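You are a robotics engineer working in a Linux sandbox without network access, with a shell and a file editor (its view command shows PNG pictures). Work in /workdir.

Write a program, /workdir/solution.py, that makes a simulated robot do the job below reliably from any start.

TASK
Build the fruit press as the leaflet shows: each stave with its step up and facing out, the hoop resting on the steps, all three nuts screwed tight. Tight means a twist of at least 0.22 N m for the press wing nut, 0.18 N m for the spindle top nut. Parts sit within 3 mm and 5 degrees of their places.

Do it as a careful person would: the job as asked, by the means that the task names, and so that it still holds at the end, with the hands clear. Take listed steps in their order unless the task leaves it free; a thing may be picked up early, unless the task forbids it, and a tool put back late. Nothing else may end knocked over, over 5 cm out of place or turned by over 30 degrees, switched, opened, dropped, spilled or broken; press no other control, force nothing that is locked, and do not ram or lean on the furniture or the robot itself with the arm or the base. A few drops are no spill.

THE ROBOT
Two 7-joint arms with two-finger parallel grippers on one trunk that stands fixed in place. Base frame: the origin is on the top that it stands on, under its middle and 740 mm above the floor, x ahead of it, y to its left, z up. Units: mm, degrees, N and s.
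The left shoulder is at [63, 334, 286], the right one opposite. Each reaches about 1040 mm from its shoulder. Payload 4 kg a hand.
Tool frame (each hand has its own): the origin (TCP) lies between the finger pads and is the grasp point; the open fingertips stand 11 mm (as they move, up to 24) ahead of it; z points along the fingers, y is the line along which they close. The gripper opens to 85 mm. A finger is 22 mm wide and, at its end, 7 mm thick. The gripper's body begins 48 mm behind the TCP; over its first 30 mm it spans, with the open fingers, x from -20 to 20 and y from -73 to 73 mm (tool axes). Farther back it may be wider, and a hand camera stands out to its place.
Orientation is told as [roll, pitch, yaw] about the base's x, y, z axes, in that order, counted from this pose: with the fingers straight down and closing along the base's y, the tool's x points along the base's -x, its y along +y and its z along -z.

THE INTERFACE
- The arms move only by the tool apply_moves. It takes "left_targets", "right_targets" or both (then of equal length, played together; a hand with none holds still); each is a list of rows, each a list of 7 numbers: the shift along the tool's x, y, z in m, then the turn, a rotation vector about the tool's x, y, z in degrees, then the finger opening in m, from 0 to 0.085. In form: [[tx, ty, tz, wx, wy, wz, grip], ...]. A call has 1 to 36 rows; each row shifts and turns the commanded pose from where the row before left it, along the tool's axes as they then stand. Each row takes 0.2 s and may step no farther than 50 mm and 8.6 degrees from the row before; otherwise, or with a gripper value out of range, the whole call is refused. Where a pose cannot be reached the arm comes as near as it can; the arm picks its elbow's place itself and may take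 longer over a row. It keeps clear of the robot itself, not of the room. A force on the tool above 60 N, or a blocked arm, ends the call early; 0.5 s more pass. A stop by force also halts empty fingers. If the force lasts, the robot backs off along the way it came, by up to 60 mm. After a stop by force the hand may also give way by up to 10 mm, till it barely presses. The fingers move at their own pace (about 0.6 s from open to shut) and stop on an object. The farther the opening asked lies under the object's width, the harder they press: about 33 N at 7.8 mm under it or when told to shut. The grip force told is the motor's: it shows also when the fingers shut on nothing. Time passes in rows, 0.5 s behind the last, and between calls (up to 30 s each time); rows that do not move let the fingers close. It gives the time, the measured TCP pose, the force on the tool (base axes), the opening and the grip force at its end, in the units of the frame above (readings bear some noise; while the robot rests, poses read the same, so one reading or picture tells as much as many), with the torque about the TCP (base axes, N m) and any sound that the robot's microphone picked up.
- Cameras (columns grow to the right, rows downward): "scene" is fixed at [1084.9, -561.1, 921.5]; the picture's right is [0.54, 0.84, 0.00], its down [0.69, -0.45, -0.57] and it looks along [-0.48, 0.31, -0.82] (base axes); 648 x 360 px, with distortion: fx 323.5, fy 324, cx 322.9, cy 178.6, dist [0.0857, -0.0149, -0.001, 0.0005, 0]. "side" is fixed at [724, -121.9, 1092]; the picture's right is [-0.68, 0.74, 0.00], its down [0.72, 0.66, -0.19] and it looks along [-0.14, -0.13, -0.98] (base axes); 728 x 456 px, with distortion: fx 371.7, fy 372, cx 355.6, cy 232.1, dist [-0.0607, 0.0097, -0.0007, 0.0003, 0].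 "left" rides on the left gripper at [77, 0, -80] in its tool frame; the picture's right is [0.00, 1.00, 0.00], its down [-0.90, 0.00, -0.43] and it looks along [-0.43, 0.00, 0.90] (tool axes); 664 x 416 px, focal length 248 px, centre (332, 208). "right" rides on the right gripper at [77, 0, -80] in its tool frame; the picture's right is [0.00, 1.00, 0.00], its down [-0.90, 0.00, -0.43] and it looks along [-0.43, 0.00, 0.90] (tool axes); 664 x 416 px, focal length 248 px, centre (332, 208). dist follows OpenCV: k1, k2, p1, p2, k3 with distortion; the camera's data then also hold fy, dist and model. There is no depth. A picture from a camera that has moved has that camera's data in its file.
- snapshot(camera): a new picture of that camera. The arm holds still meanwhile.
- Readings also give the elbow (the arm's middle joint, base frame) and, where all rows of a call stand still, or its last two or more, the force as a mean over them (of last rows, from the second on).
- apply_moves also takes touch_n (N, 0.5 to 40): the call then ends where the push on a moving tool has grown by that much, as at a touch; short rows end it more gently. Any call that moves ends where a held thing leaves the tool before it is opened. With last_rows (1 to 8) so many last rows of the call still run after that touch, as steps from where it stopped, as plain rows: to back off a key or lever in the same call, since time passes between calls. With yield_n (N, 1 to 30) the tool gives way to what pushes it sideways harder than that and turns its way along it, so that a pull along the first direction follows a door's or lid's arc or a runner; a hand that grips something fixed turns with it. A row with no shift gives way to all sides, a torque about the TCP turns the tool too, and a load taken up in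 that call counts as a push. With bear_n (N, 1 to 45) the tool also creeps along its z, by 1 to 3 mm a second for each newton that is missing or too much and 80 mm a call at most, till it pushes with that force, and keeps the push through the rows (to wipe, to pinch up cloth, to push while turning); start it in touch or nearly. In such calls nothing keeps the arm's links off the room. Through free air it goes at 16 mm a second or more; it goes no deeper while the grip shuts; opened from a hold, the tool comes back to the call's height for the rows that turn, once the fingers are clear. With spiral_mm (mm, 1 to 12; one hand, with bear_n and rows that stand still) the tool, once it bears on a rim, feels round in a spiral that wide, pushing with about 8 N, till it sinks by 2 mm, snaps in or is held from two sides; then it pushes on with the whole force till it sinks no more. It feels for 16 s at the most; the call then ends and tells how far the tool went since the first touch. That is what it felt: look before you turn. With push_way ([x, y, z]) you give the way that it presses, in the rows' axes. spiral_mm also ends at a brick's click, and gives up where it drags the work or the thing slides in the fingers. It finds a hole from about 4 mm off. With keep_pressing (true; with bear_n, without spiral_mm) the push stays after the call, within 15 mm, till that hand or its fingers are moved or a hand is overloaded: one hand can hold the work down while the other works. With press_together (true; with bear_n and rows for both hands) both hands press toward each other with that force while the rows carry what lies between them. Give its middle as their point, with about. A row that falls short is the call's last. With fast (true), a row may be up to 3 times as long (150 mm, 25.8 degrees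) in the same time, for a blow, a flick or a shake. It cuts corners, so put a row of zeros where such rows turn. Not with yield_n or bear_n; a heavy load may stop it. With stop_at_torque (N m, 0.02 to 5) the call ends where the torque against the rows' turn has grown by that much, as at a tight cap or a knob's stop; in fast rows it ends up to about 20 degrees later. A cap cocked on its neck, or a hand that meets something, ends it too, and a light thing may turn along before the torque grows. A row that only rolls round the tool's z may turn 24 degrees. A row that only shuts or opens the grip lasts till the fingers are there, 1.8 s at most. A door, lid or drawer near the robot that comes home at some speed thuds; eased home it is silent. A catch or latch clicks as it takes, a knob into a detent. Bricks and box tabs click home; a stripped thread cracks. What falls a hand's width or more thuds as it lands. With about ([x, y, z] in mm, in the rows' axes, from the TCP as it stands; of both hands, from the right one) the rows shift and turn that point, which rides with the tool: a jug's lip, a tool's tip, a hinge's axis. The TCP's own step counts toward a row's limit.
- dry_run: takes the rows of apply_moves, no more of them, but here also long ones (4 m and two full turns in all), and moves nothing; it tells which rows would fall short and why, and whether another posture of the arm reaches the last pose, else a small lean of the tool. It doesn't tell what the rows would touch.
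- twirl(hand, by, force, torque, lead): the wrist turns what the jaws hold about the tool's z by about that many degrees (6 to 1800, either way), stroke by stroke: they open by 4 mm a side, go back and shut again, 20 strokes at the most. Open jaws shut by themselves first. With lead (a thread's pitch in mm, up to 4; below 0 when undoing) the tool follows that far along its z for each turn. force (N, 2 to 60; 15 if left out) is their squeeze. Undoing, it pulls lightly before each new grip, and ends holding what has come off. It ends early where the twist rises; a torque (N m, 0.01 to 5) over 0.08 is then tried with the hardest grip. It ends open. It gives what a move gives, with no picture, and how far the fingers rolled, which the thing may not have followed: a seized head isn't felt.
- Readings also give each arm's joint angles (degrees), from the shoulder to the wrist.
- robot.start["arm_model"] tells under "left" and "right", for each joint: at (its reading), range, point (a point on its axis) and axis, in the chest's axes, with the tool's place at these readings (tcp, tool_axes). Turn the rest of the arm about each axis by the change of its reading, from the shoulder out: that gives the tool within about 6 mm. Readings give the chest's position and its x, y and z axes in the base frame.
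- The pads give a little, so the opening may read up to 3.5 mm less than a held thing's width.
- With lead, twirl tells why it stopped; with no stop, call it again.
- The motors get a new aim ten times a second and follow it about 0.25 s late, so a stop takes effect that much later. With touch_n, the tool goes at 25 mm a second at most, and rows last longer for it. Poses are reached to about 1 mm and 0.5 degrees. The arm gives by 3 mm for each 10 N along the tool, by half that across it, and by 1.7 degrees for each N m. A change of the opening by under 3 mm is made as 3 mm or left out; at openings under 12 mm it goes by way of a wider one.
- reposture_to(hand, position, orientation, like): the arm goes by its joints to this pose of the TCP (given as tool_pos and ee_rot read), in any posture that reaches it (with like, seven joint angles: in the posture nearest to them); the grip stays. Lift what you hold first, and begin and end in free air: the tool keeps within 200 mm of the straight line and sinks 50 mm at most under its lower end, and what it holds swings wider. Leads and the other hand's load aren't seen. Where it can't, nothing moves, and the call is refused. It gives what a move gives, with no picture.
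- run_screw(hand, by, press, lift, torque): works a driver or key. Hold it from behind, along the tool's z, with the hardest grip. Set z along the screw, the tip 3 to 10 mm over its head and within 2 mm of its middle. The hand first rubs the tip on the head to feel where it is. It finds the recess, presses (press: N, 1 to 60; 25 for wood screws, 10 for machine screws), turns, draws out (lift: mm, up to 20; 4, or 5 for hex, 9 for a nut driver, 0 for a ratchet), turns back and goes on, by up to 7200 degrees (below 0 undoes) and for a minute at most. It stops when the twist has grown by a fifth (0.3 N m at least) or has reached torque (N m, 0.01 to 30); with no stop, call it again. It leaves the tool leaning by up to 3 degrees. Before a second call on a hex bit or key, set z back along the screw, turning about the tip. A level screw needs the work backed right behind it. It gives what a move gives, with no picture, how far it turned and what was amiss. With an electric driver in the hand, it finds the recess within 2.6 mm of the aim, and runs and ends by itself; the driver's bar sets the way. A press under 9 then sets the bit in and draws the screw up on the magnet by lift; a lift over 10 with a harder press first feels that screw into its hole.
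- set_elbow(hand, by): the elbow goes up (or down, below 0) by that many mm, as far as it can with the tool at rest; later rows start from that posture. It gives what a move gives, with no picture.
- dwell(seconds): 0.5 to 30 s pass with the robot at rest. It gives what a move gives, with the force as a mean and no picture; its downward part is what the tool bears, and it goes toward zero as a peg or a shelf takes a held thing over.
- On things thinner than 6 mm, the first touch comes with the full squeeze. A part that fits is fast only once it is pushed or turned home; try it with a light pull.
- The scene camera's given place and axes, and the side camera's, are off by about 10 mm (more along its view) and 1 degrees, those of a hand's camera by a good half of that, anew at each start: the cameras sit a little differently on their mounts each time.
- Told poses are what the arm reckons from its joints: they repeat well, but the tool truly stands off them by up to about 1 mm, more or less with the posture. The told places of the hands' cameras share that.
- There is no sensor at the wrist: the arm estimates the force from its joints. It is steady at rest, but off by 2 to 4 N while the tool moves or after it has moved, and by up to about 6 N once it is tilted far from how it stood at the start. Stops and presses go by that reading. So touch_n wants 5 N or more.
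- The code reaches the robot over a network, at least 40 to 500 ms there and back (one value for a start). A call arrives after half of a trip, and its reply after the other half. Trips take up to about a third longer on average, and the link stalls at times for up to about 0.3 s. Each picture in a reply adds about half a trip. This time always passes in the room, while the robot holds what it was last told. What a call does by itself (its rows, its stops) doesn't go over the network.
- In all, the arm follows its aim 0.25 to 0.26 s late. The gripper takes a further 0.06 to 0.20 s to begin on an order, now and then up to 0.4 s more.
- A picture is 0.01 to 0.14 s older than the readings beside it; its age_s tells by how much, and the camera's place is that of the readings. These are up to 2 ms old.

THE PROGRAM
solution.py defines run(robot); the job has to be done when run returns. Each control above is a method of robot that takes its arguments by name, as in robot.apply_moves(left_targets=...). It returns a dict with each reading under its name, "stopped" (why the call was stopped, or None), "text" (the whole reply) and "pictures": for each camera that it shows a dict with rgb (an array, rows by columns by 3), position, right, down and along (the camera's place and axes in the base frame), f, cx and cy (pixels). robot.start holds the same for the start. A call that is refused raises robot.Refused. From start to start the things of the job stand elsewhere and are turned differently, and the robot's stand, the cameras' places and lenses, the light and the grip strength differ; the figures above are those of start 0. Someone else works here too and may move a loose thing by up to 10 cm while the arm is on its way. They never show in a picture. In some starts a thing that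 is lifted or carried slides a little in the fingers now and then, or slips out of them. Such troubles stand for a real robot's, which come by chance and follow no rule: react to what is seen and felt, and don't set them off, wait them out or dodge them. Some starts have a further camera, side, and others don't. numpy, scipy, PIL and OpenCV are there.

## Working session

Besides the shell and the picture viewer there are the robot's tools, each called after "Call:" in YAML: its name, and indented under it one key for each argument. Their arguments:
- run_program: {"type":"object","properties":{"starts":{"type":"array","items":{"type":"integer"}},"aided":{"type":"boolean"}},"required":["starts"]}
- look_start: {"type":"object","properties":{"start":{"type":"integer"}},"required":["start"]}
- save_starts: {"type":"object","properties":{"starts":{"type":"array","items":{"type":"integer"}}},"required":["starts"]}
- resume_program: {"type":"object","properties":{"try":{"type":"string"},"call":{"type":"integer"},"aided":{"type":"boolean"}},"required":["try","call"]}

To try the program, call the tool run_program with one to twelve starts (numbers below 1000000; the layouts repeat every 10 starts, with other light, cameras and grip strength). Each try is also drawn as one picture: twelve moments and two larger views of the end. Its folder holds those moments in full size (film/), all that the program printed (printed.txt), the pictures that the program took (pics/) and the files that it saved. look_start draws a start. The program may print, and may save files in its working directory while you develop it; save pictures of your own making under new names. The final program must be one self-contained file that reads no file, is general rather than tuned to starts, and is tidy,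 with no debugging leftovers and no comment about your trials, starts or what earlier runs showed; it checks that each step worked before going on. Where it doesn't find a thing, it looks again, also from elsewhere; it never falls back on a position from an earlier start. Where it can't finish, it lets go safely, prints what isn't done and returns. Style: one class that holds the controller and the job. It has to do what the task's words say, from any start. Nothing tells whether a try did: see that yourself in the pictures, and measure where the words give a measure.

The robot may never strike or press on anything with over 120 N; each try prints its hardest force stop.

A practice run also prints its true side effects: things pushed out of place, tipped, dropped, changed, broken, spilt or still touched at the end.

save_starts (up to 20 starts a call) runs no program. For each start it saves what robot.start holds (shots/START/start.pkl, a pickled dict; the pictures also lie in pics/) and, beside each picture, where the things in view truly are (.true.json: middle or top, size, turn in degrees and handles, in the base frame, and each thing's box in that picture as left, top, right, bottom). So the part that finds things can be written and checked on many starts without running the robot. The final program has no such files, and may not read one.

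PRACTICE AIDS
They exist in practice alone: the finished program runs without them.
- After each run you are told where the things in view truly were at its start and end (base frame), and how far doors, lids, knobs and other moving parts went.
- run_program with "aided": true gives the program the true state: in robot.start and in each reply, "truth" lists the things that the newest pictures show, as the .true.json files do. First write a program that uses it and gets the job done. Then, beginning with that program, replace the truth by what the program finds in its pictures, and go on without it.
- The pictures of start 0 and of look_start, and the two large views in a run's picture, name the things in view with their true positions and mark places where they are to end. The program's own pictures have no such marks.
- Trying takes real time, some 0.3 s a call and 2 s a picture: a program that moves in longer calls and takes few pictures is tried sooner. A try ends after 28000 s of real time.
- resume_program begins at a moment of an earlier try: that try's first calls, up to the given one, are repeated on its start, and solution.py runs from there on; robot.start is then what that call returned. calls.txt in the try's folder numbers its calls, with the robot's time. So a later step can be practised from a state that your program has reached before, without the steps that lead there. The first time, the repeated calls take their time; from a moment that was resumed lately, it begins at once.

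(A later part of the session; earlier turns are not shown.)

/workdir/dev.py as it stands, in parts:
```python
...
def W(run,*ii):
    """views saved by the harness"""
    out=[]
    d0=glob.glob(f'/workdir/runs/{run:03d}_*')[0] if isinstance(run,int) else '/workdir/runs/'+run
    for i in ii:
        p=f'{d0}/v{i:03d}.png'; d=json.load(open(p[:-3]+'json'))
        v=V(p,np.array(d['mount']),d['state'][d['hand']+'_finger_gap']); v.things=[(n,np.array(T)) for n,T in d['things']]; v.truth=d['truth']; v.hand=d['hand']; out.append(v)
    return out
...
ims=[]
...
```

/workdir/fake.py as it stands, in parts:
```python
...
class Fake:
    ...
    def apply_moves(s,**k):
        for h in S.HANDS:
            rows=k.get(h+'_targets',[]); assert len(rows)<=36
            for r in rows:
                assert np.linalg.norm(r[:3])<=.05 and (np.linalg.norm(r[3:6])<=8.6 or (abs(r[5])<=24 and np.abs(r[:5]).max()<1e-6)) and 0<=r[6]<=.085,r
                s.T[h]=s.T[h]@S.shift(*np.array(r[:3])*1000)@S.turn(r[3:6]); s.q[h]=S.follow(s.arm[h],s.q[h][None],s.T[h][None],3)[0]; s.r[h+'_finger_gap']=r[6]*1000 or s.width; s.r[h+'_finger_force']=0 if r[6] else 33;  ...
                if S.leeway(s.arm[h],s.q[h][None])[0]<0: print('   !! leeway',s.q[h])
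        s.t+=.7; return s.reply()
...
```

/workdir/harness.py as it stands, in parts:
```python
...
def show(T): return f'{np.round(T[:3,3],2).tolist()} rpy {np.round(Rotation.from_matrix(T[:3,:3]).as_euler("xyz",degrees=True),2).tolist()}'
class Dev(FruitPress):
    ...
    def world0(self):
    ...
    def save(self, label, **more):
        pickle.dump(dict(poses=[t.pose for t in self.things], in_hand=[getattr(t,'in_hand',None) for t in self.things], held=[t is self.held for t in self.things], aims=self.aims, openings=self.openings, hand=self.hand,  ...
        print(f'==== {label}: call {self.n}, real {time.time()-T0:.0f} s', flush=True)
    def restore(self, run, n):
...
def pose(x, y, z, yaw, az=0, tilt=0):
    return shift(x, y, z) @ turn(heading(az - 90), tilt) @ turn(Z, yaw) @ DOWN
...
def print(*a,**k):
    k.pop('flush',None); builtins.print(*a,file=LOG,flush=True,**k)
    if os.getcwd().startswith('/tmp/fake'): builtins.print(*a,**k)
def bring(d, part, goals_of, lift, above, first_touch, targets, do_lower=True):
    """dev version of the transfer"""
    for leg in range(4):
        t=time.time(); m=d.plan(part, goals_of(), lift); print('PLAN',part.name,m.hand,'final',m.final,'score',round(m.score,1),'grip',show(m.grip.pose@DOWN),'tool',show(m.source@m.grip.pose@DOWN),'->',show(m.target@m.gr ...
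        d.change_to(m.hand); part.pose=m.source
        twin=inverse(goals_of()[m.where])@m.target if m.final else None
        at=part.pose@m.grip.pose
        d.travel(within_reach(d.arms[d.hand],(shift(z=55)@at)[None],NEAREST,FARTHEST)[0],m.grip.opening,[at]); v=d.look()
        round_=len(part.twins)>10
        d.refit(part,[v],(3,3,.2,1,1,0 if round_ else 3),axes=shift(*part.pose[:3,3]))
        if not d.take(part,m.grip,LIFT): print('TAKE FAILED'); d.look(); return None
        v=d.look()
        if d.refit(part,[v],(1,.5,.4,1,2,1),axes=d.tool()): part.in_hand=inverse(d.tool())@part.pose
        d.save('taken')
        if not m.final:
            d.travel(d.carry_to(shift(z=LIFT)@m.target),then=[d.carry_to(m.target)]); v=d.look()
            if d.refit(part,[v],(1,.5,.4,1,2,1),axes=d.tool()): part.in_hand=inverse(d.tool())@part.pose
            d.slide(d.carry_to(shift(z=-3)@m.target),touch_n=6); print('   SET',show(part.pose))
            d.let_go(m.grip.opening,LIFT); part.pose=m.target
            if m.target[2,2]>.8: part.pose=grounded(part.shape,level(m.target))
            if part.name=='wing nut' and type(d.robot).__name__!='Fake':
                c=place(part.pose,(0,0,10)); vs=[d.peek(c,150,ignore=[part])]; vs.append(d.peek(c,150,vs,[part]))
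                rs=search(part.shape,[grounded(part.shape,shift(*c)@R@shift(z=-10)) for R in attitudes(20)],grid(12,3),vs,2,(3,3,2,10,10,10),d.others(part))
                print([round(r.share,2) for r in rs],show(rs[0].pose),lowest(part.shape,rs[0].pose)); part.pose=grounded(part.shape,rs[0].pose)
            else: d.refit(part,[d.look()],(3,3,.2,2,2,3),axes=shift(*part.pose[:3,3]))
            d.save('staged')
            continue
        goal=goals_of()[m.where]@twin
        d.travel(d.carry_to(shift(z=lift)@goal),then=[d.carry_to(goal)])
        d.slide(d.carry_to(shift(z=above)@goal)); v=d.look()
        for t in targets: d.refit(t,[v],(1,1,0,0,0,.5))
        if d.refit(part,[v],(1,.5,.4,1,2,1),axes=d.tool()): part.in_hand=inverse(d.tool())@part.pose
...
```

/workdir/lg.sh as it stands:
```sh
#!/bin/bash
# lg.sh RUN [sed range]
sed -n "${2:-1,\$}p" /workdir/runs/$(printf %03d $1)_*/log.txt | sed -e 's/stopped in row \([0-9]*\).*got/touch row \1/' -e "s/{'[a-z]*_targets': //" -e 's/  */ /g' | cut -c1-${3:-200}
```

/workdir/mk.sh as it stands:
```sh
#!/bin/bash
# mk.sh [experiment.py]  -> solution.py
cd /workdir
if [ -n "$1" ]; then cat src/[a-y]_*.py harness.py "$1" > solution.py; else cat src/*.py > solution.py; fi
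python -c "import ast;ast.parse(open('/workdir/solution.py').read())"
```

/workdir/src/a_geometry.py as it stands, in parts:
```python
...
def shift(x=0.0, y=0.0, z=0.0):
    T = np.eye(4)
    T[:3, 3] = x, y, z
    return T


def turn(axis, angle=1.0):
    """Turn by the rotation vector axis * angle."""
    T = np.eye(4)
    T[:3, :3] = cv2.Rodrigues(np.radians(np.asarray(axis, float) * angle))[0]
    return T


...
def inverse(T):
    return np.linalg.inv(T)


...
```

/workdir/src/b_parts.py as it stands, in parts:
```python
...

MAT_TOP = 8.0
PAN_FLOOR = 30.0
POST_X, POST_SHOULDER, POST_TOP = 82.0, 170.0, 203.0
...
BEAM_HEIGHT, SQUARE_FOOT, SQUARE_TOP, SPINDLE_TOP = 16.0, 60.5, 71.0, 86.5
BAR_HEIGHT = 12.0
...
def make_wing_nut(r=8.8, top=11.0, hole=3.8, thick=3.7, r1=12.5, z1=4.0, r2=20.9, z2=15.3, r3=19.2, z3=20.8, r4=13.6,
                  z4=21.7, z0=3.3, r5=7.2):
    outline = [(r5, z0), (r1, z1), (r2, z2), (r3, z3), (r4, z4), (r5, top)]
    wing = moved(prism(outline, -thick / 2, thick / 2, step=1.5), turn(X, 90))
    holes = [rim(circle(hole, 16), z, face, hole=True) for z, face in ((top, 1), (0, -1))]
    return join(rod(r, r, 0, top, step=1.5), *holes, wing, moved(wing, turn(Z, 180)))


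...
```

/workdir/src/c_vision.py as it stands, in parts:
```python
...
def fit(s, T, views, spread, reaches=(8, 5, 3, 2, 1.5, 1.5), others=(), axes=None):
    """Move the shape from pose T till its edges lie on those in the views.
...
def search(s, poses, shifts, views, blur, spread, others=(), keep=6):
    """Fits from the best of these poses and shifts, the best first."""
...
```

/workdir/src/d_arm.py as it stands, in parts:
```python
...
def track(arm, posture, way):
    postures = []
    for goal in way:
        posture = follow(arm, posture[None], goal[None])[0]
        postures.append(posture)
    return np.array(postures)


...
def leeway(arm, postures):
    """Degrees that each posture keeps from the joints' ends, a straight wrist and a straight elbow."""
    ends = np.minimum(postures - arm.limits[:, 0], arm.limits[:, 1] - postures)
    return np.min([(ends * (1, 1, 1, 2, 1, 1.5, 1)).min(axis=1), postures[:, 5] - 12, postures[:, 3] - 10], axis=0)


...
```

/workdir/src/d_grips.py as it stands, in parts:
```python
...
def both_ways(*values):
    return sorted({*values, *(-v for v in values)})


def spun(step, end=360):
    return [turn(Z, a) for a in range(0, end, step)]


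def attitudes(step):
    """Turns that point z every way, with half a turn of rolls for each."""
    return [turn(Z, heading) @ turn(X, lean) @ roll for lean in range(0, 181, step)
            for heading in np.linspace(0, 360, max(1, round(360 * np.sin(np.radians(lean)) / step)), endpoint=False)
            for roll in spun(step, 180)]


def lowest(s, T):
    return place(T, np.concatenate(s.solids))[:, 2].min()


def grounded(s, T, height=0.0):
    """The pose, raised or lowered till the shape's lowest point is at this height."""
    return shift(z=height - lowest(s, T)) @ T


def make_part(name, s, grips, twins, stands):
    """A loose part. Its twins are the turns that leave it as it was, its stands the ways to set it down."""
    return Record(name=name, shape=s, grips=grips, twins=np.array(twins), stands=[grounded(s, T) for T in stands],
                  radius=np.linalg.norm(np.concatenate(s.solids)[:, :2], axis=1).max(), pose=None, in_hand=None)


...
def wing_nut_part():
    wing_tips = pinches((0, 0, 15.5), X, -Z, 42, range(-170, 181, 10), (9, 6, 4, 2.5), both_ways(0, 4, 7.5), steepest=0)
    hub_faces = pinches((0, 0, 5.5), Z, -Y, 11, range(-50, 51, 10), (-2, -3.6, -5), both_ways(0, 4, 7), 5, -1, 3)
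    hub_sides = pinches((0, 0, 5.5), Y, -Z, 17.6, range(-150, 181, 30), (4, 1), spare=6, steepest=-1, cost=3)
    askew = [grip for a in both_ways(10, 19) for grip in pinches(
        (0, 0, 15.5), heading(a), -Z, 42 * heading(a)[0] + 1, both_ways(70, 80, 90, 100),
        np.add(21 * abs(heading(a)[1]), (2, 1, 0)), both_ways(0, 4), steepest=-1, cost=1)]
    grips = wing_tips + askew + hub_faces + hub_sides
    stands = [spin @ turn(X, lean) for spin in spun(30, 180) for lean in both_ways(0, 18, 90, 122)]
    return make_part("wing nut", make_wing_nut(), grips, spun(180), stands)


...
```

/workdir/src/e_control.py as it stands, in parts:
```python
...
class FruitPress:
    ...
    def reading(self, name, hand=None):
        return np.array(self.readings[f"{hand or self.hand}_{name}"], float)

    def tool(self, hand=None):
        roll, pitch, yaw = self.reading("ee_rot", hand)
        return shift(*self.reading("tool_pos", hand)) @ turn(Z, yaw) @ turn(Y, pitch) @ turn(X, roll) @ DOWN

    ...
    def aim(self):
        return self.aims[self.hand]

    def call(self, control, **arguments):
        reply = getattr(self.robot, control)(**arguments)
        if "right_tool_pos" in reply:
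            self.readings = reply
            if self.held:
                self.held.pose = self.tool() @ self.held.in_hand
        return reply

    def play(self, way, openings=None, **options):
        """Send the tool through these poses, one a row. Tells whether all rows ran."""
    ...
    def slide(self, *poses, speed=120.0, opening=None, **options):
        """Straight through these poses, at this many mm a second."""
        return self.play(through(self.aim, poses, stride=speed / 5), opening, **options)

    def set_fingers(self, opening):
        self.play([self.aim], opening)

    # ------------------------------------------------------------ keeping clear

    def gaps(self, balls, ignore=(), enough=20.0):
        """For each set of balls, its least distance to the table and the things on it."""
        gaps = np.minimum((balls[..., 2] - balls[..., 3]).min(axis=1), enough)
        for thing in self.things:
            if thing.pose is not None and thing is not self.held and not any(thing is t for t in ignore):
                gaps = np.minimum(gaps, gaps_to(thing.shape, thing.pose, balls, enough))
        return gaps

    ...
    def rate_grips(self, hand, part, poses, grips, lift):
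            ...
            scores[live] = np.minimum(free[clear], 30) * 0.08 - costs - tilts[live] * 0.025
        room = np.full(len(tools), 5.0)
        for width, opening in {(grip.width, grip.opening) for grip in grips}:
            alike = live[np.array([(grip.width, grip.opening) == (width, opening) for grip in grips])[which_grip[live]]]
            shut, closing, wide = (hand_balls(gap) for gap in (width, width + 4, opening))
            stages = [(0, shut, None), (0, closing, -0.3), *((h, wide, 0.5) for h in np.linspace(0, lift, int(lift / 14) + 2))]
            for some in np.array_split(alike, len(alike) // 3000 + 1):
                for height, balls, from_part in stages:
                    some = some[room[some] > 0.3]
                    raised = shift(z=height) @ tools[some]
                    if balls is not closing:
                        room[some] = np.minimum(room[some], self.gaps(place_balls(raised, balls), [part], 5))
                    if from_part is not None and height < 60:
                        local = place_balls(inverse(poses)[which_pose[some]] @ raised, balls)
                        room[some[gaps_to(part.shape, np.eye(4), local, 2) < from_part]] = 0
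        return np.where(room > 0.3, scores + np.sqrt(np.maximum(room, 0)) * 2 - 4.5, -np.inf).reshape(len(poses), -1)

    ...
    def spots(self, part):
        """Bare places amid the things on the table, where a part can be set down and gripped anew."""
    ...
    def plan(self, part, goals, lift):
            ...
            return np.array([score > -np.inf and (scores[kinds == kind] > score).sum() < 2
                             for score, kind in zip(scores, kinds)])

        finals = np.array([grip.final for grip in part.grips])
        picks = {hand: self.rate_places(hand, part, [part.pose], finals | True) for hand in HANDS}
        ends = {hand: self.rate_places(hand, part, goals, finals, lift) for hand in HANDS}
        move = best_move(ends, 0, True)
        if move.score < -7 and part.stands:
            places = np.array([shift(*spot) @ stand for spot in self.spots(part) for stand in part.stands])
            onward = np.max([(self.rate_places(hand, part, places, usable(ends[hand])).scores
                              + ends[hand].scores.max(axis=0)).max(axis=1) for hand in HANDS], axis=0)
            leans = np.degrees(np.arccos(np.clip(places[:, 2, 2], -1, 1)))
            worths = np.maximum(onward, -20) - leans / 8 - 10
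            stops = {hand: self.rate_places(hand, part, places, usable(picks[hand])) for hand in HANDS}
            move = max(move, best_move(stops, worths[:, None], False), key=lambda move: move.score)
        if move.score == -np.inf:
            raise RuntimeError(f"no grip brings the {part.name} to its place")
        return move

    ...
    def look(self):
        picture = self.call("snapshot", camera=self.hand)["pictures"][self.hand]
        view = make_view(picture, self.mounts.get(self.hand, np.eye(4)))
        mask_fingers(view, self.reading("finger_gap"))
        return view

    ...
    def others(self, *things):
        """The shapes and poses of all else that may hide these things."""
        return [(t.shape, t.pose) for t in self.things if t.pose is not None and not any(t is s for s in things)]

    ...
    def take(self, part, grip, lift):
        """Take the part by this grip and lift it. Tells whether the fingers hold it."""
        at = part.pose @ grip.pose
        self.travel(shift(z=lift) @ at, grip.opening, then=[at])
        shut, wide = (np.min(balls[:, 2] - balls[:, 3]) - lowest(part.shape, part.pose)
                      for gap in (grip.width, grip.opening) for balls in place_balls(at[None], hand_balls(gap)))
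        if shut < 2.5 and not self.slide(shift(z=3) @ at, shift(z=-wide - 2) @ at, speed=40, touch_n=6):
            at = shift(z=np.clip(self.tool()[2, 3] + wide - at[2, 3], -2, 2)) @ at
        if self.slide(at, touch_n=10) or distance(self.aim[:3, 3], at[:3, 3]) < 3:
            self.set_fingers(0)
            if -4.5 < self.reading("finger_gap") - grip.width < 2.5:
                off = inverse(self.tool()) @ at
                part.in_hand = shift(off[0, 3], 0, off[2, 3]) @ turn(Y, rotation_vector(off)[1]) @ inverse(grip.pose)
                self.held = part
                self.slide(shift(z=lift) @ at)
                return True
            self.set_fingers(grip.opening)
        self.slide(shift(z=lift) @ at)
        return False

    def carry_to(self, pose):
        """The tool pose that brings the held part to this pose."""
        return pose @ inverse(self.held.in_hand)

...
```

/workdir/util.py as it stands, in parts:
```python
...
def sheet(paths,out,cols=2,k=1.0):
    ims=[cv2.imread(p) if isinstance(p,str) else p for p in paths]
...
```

```bash
cd /workdir && ./lg.sh 14 '1,$' 420 | sed 's/ J \[[^]]*\]*//' | awk '!/^#.*(snap|apply r \[|repos)/' | cut -c1-400 | sed -n '/NUT AT/,$p'
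```

```text
NUT AT [-0.03, -0.19, 7.86] rpy [0.01, -0.09, -0.38]
==== touch: call 60, real 68 s
#61 t150.1 twirl r {'by': 180, 'force': 30, 'lead': 1.25, 'torque': 0.3} at [ 475.9 -181.1 222.1] [-0.2 0.3 94.8] err [ 0. 1.7 -0.8] F [-1.1 -1.1 0.1] T [0.11, -0.26, 0.03] gap 61.3 0.0 
 >> ['fingers rolled: 180.0', 'strokes: 2']
 HEIGHT 0.21 [0.08, -0.12, -0.84] rpy [0.2, -0.0, 28.98]
#63 t186.6 twirl r {'by': 360, 'force': 30, 'lead': 1.25, 'torque': 0.3} at [ 475.3 -182. 220.9] [ 0. 0.4 94.4] err [-0.6 -0.9 -1.2] F [-0.1 -0.3 0.5] T [0.24, -0.25, 0.03] gap 61.3 0.0 
 >> ['fingers rolled: 360.0', 'strokes: 4']
 HEIGHT 0.6 [0.58, 0.54, 7.28] rpy [0.12, 0.57, 0.09]
#65 t253.6 twirl r {'by': 1800, 'force': 30, 'lead': 1.25, 'torque': 0.3} at [ 475. -182.1 220.1] [ 0.5 -0.3 -15.1] err [-0.3 -0.1 -0.8] F [-0.1 0.6 0.7] T [-0.18, -0.08, 0.03] gap 61.3 0.0 
 >> ['fingers rolled: 830.0', 'strokes: 6']
 HEIGHT 0.44 [0.08, 0.4, 3.75] rpy [0.24, -0.02, 70.01]
#67 t317.4 twirl r {'by': 900, 'force': 30, 'lead': 1.25, 'torque': 0.3} at [ 475.7 -181.9 219.4] [ -0.2 -1.1 -15. ] err [ 0.7 0.2 -0.7] F [-0.4 0.6 -0.3] T [-0.02, -0.12, 0.05] gap 61.3 0.0 
 >> ['fingers rolled: 720.0', 'strokes: 5']
 HEIGHT 0.48 [0.01, 0.42, 1.19] rpy [0.13, 0.13, 71.01]
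 HEIGHT 0.47 [-0.08, 0.26, 1.7] rpy [-0.29, -0.02, 71.1]
==== turned: call 70, real 241 s
PLAN wing nut right final False score -49.2 grip [7.99, 27.84, 5.5] rpy [-90.0, 0.0, -30.0] tool [172.83, -397.21, 33.93] rpy [35.94, 25.39, -20.83] -> [338.12, 53.77, 36.64] rpy [-0.0, 30.0, 120.0] 1.5s
 fit wing nut share 0.52 n 53 moved [-0.03, -0.52, 0.0] [-0.13, -0.0, 0.88] -> [178.33, -377.42, 13.29] rpy [121.92, 0.24, -37.02]
#77 t337.4 apply r 2, 'touch_n': 10} at [ 173.1 -397.6 34.5] [ 35.7 25.3 -20. ] err [-0. 0.2 0.5] F [-0.8 0. 2.6] T [-0.11, -0.27, -0.16] gap 21.3 0.0
 fit wing nut share 0.76 n 29 moved [0.12, -0.53, -0.5] [-0.73, -0.14, 0.1] -> [178.85, -377.56, 43.19] rpy [121.26, -0.38, -36.8]
==== taken: call 80, real 260 s
 fit wing nut share 0.59 n 31 moved [0.71, -0.46, 0.26] [-0.54, -0.73, 0.11] -> [337.88, 43.41, 38.7] rpy [89.57, 1.05, 120.03]
#83 t351.6 apply r 2, 'touch_n': 6} at [338.5 53.5 36.8] [ 1.1 29.6 120. ] err [ 0.8 -0. 2.9] F [ 0.2 -0.7 0.9] T [0.12, 0.0, 0.24] gap 11.1 33.0 
 >> ["touch row 2"]
 SET [338.1, 44.01, 8.7] rpy [90.09, 0.05, 119.94]
[0.6, 0.59, 0.59, 0.59, 0.45, 0.3] [338.79, 41.57, 8.36] rpy [90.93, -18.96, 119.73] -0.4486396996335493
==== staged: call 91, real 292 s
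PLAN wing nut right final False score -44.5 grip [5.3, 26.27, 5.5] rpy [90.0, 0.0, 160.0] tool [345.66, 41.48, 35.29] rpy [-0.88, -1.03, -59.95] -> [342.66, 38.6, 35.07] rpy [0.0, -20.0, 180.0] 4.4s
 fit wing nut share 0.58 n 121 moved [-0.72, -0.81, 0.0] [-0.04, -0.29, -0.11] -> [338.06, 40.75, 8.81] rpy [90.69, -18.78, 119.69]
#96 t393.5 apply r 2, 'touch_n': 10} at [344.9 40.9 35.4] [ -0.4 -1.2 -60.2] err [0.1 0.2 0.1] F [0.2 0.5 1.6] T [-0.04, -0.03, 0.11] gap 20.8 0.1
 fit wing nut share 0.63 n 59 moved [-0.6, 0.71, -0.09] [-0.39, 0.04, 0.37] -> [337.39, 40.99, 39.1] rpy [90.77, -18.37, 119.91]
==== taken: call 99, real 319 s
 fit wing nut share 0.65 n 59 moved [-0.27, -0.15, 0.01] [-0.08, 0.61, 0.17] -> [337.46, 44.51, 38.7] rpy [89.97, 0.74, 0.25]
#102 t404.5 apply r 2, 'touch_n': 6} at [341.5 38.7 35.6] [ 0.1 -19.2 179.4] err [0.1 0. 3.3] F [-0.5 -0.7 3.1] T [0.03, -0.32, 0.08] gap 11.1 32.5 
 >> ["touch row 2"]
 SET [337.37, 44.22, 9.17] rpy [90.16, 0.14, -0.12]
[0.54, 0.54, 0.54, 0.48, 0.45, 0.31] [340.46, 44.65, 9.6] rpy [-88.86, -19.85, 179.72] 0.9397549595468764
==== staged: call 108, real 346 s
PLAN wing nut right final False score -16.5 grip [3.25, -18.45, 19.5] rpy [80.0, 90.0, 0.0] tool [343.7, 25.51, 27.48] rpy [9.85, 1.07, 90.11] -> [368.78, 52.45, 26.96] rpy [-10.0, 72.0, 120.0] 4.6s
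 fit wing nut share 0.54 n 161 moved [0.52, 0.09, -0.02] [0.4, 0.08, 2.08] -> [340.98, 44.74, 8.64] rpy [-89.28, -19.92, -178.05]
#113 t439.4 apply r 5, 'touch_n': 6} at [344.7 25.4 24.8] [ 9.8 0.5 92.2] err [-0.2 -0.2 1.2] F [-2.4 -0.9 5.3] T [-0.01, -0.41, 0.01] gap 55.9 0.1
#114 t440.6 apply r 1, 'touch_n': 10} at [345. 25.6 27.7] [ 9.8 0.5 92.2] err [0.1 0. 0.4] F [-1.8 -0.4 2.1] T [0.06, -0.33, -0.06] gap 55.9 0.0
 >> ['stopped in row 1 (right hand): the force on the tool passed its limit at 60 N (the readings are from after the stop); the commanded pose is now the measured one']
 fit wing nut share 0.12 n 39 moved [0.13, -0.06, -0.04] [-0.06, -0.12, -0.03] -> [341.26, 44.47, 38.19] rpy [-89.2, -19.88, -178.18]
==== taken: call 117, real 371 s
 fit wing nut share 0.02 n 39 moved [0.02, -0.03, 0.05] [-0.04, -0.04, -0.0] -> [377.94, 43.69, 32.9] rpy [-17.66, 0.21, -149.74]
#120 t452.2 apply r 2, 'touch_n': 6} at [368.7 52.7 25.6] [-10.2 71.7 120.1] err [ 0.3 -0.2 1.4] F [ 0.5 -3.9 2.7] T [0.28, 0.26, 0.44] gap 0.0 26.9
 SET [377.66, 44.08, 1.04] rpy [-18.21, 0.08, -149.72]
[0.02, 0.02, 0.02, 0.02, 0.02, 0.02] [373.31, 41.7, 28.6] rpy [-171.55, -39.5, -162.04] 0.30367413340254856
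==== staged: call 126, real 391 s
```

```bash
cd /workdir && ./lg.sh 14 '/^#111/,/^#119/' 220; python - <<'E'
from dev import *
import glob
n=len(glob.glob('runs/014_start0/v*.png')); print(n)
s=make_wing_nut()
for i in range(n-6,n-2):
    v=W(14,i)[0]; im=v.rgb[130:400,180:490,::-1]; ims.append(cv2.resize(im,None,fx=1.4,fy=1.4))
sheet(ims,'v/a.png',2)
E
```

```text
#111 snap v023
 fit wing nut share 0.54 n 161 moved [0.52, 0.09, -0.02] [0.4, 0.08, 2.08] -> [340.98, 44.74, 8.64] rpy [-89.28, -19.92, -178.05]
#112 t437.1 apply r [1] at [345.1 25.9 56.8] [ 9.9 0.5 92.2] err [ 0.2 0.3 -0.5] F [-1.7 -0.7 2. ] T [0.0, -0.39, -0.06] gap 55.9 0.1 J [ 48 42 1 96 -10 50 -128]
#113 t439.4 apply r 5, 'touch_n': 6} at [344.7 25.4 24.8] [ 9.8 0.5 92.2] err [-0.2 -0.2 1.2] F [-2.4 -0.9 5.3] T [-0.01, -0.41, 0.01] gap 55.9 0.1 J [ 48 46 1 97 -10 46 -127]
#114 t440.6 apply r 1, 'touch_n': 10} at [345. 25.6 27.7] [ 9.8 0.5 92.2] err [0.1 0. 0.4] F [-1.8 -0.4 2.1] T [0.06, -0.33, -0.06] gap 55.9 0.0 J [ 48 46 1 96 -10 46 -127]
#115 t441.9 apply r [1] at [344.6 25.5 28. ] [10. 0.6 92.1] err [-0.3 -0.1 0.7] F [-1.5 -0.3 3.3] T [0.08, -0.49, 0.04] gap 41.6 0.0 J [ 48 46 1 96 -10 46 -127] 
 >> ['stopped in row 1 (right hand): the force on the tool passed its limit at 60 N (the readings are from after the stop); the commanded pose is now the measured one']
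#116 t443.8 apply r [2] at [345.2 25.3 57.5] [10. 0.6 92.1] err [ 0.3 -0.3 0.2] F [-0.3 -0.3 1.1] T [-0.04, -0.14, -0.05] gap 0.0 26.3 J [ 48 42 2 96 -10 50 -127]
#117 snap v024
 fit wing nut share 0.12 n 39 moved [0.13, -0.06, -0.04] [-0.06, -0.12, -0.03] -> [341.26, 44.47, 38.19] rpy [-89.2, -19.88, -178.18]
==== taken: call 117, real 371 s
#118 t449.3 apply r [19] at [368.8 52.5 57.3] [-10.6 72.2 119.7] err [ 0.4 -0.4 0.1] F [ 0.3 -2.5 0.1] T [0.09, 0.0, 0.22] gap 0.0 26.9 J [ 86 77 14 63 39 94 -145]
#119 snap v025
28
```

View /workdir/v/a.png

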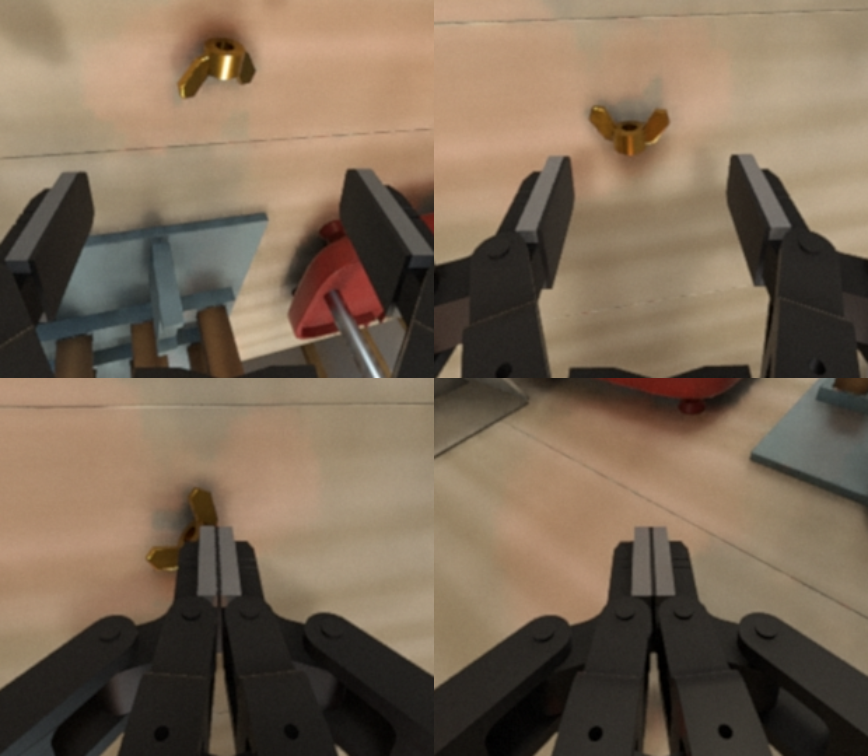

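```bash
cd /workdir
python - <<'E'
p='src/d_grips.py'; s=open(p).read()
a=s.index("    askew = ["); b=s.index("    grips = wing_tips + askew")
s=s[:a]+s[b:].replace("wing_tips + askew + ","wing_tips + ")
s=s.replace("both_ways(0, 18, 90, 122)]","both_ways(0, 18, 90)]")
s=s.replace('''    return make_part("wing nut", make_wing_nut(), grips, spun(180), stands)''','''    cradles = [shift(*slot[:2, 3], RAIL_TOP + 6.3) @ turn(Y, a) @ turn(Z, 90) @ shift(z=-5.5)
               for slot in RACK_SLOTS for a in (90, -90)]
    return make_part("wing nut", make_wing_nut(), grips, spun(180), stands, cradles)''')
s=s.replace('''def make_part(name, s, grips, twins, stands):
    """A loose part. Its twins are the turns that leave it as it was, its stands the ways to set it down."""''','''def make_part(name, s, grips, twins, stands, cradles=()):
    """A loose part.

    Its twins are the turns that leave it as it was, its stands the ways to set it down on the table,
    its cradles the places on the rack where it lies without rolling.
    """''').replace("                  radius=np.linalg","                  cradles=cradles, radius=np.linalg")
open(p,'w').write(s)
p='src/b_parts.py'; s=open(p).read()
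s=s.replace("MAT_TOP = 8.0\n","MAT_TOP, RAIL_TOP = 8.0, 21.0\n")
open(p,'w').write(s)
p='src/e_control.py'; s=open(p).read()
s=s.replace("some = some[room[some] > 0.3]","some = some[room[some] > 1.5]").replace("np.where(room > 0.3, scores","np.where(room > 1.5, scores")
s=s.replace('''            places = np.array([shift(*spot) @ stand for spot in self.spots(part) for stand in part.stands])
''','''            cradles = [self.rack.pose @ T for T in part.cradles]
            cradles = [T for T in cradles if self.gaps(np.array([[(*T[:2, 3], 45, 20)]]), [part, self.rack])[0] > 15]
            places = np.array(cradles + [shift(*spot) @ stand for spot in self.spots(part) for stand in part.stands])
''').replace('''            worths = np.maximum(onward, -20) - leans / 8 - 10
''','''            worths = np.maximum(onward, -20) - leans / 8 - 10 + 10 * (np.arange(len(places)) < len(cradles))
''')
a=s.index("        shut, wide = (np.min("); b=s.index("        if self.slide(at, touch_n=10) or")
s=s[:a]+s[b:]
s=s.replace('''            self.set_fingers(0)
            if -4.5 < self.reading("finger_gap") - grip.width < 2.5:''','''            if self.squeeze(grip.width):''')
s=s.replace('''    def set_fingers(self, opening):
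        self.play([self.aim], opening)
''','''    def set_fingers(self, opening):
        return self.play([self.aim], opening)

    def squeeze(self, width):
        """Shut the fingers hard on a thing of this width. Tells whether they hold it."""
        return (self.set_fingers(max(width - 11, 0)) and self.reading("finger_force") > 10
                and -min(4.5, width - 1.5) < self.reading("finger_gap") - width < 2.5)
''')
open(p,'w').write(s)
p='fake.py'; s=open(p).read()
s=s.replace("r[6]*1000 or s.width","max(r[6]*1000,s.width if r[6]*1000<s.width-3 else 0)").replace("0 if r[6] else 33","33 if r[6]*1000<s.width-3 else 0")
open(p,'w').write(s)
p='harness.py'; s=open(p).read()
s=s.replace("rs=search(part.shape,[grounded(part.shape,shift(*c)@R@shift(z=-10)) for R in attitudes(20)]","z0=lowest(part.shape,part.pose); rs=search(part.shape,[grounded(part.shape,shift(*c)@R@shift(z=-10),z0) for R in attitudes(20)]").replace("part.pose=grounded(part.shape,rs[0].pose)","part.pose=grounded(part.shape,rs[0].pose) if z0<3 else rs[0].pose")
s=s.replace("part.pose=m.source\n","part.pose=m.source\n")
open(p,'w').write(s)
E
cat > exp/e9.py <<'E'
def run(robot):
    d=Dev(robot); d.world0(); d.restore(12,31)
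    d.beam.pose=d.base.pose@shift(z=POST_SHOULDER)
    for nut,x in zip(d.nuts[:1],(-POST_X,POST_X)):
        r=bring(d,nut,lambda:[d.base.pose@shift(x,0,POST_SHOULDER+BEAM_HEIGHT)@T for T in spun(30,180)],45,30,17,[d.base],False)
        if not r: return
        goal,grip=r
        d.slide(d.carry_to(shift(z=21)@goal)); d.slide(d.carry_to(goal),touch_n=6,speed=20); print('NUT AT',show(inverse(goal)@nut.pose)); d.save('touch')
        def height():
            v=d.look(); rs=[fit(nut.shape,goal@shift(z=z)@turn(Z,a),[v],(.5,.5,2,1,1,8),(3,2,1.5),d.others(nut)) for z in (0,3,6) for a in range(0,180,15)]
            r=max(rs,key=lambda r:r.share); print('   HEIGHT',round(r.share,2),show(inverse(goal)@r.pose)); return inverse(goal)@r.pose
        d.held=None
        def roll(a,step,**o): return d.play(np.array([d.aim@turn(Z,b) for b in np.linspace(0,a,int(np.ceil(abs(a)/step))+1)[1:]]),**o)
        if leeway(d.arms[d.hand],track(d.arms[d.hand],d.reading('joint angles'),[d.aim@turn(Z,a) for a in range(10,181,10)])).min()<2:
            d.set_fingers(grip.opening); roll(-180,23); d.squeeze(42)
        h=7
        for i in range(20):
            if h>1.5: ok=roll(180,23,stop_at_torque=.35)
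            else:
                for k in range(12):
                    ok=roll(15,3,stop_at_torque=.3)
                    if not ok or abs(d.reading('ft_torque')[2])>.6: ok=False; break
            if not ok: break
            d.play([d.aim],grip.opening); d.play([shift(z=-.625)@d.aim]); roll(-180,23)
            h=height()[2,3]; d.squeeze(42)
        d.call('dwell',seconds=1); d.set_fingers(grip.opening); height(); d.save('tight')
        for t in (.2,.35):
            d.call('twirl',hand=d.hand,by=60,force=30,lead=1.25,torque=t); d.aims[d.hand]=d.tool(); d.openings[d.hand]=float(d.reading('finger_gap')); height()
        d.slide(shift(z=40)@d.aim); nut.pose=goal@height(); d.save('turned')
    top=lambda z:[d.beam.pose@shift(z=z)]
    r=bring(d,d.bar,lambda:top(SQUARE_FOOT),45,32,26,[d.beam])
    if not r: return
    nut=d.top_nut
    r=bring(d,nut,lambda:top(SQUARE_FOOT+BAR_HEIGHT),45,24,14,[d.bar],False)
    if not r: return
    goal,grip=r
    d.slide(d.carry_to(shift(z=17)@goal)); d.slide(d.carry_to(goal),touch_n=6,speed=20); print('NUT AT',show(inverse(goal)@nut.pose)); d.save('touch')
    d.held=None
    for by in (720,1800,1800):
        r=d.call('twirl',hand=d.hand,by=by,force=20,lead=1.25,torque=.28); d.aims[d.hand]=d.tool(); d.openings[d.hand]=float(d.reading('finger_gap'))
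        v=d.look(); r=max([fit(nut.shape,goal@shift(z=z),[v],(.5,.5,2,1,1,0),(3,2,1.5),d.others(nut)) for z in (0,3,6)],key=lambda r:r.share); print('   HEIGHT',round(r.share,2),show(inverse(goal)@r.pose))
    d.slide(shift(z=40)@d.aim); d.look()
E
./mk.sh exp/e9.py && time python fake.py | cut -c1-250 | grep -E "PLAN|Error|line"
```

```text
PLAN wing nut right final False score -12.7 grip [0.0, 21.01, 18.97] rpy [0.0, -60.0, -90.0] tool [462.18, -342.51, 29.73] rpy [0.42, 30.55, 131.89] -> [424.76, 51.81, 27.25] rpy [-0.0, -42.0, -30.0] 2.6s
PLAN wing nut right final True score 4.7 grip [0.0, 0.0, 28.93] rpy [0.0, 0.0, -90.0] tool [436.99, 44.75, 28.93] rpy [0.0, 0.0, -30.0] -> [475.28, -182.11, 214.93] rpy [0.0, 0.0, -85.2] 1.6s
PLAN bar right final True score 1.7 grip [-9.98, 0.0, 23.29] rpy [0.0, -30.0, 0.0] tool [274.98, -335.0, 41.29] rpy [0.0, -30.0, 180.0] -> [547.04, -176.08, 253.79] rpy [0.0, -30.0, 4.8] 0.1s
PLAN top nut right final False score -11.7 grip [-9.4, 0.0, 29.09] rpy [0.0, 40.0, 180.0] tool [960.1, -357.0, 37.09] rpy [0.0, 40.0, 180.0] -> [444.19, 38.71, 29.09] rpy [0.0, 40.0, -40.0] 0.7s
PLAN top nut right final True score 2.5 grip [0.0, 0.0, 27.97] rpy [0.0, 0.0, 0.0] tool [436.99, 44.75, 27.97] rpy [0.0, 0.0, 140.0] -> [556.99, -175.25, 270.47] rpy [0.0, 0.0, -175.2] 5.1s
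real	0m25.253s
user	0m25.072s
sys	0m0.324s
```

```bash
cd /workdir && ls && ls runs && wc -l src/*.py harness.py exp/*.py
```

```text
__pycache__
ba.py
base.py
dev.py
exp
fake.py
harness.py
kin.py
lg.sh
mk.sh
nuts0.pkl
pics
runs
shots
solution.py
src
start0
t1.py
t2.py
t3.py
t4.py
t5.py
t6.py
t7.py
t8.py
t9.py
util.py
v
002_start0
003_start0
004_start0
005_start0
006_start0
007_start0
008_start0
009_start0
010_start0
011_start0
012_start0
013_start0
014_start0
  283 src/a_geometry.py
  120 src/b_parts.py
  154 src/c_vision.py
  144 src/d_arm.py
  104 src/d_grips.py
  377 src/e_control.py
  114 harness.py
   63 exp/e1.py
   35 exp/e2.py
   30 exp/e3.py
    5 exp/e4.py
   33 exp/e5.py
   10 exp/e6.py
   19 exp/e7.py
   33 exp/e8.py
   42 exp/e9.py
   10 exp/t.py
 1576 total
```

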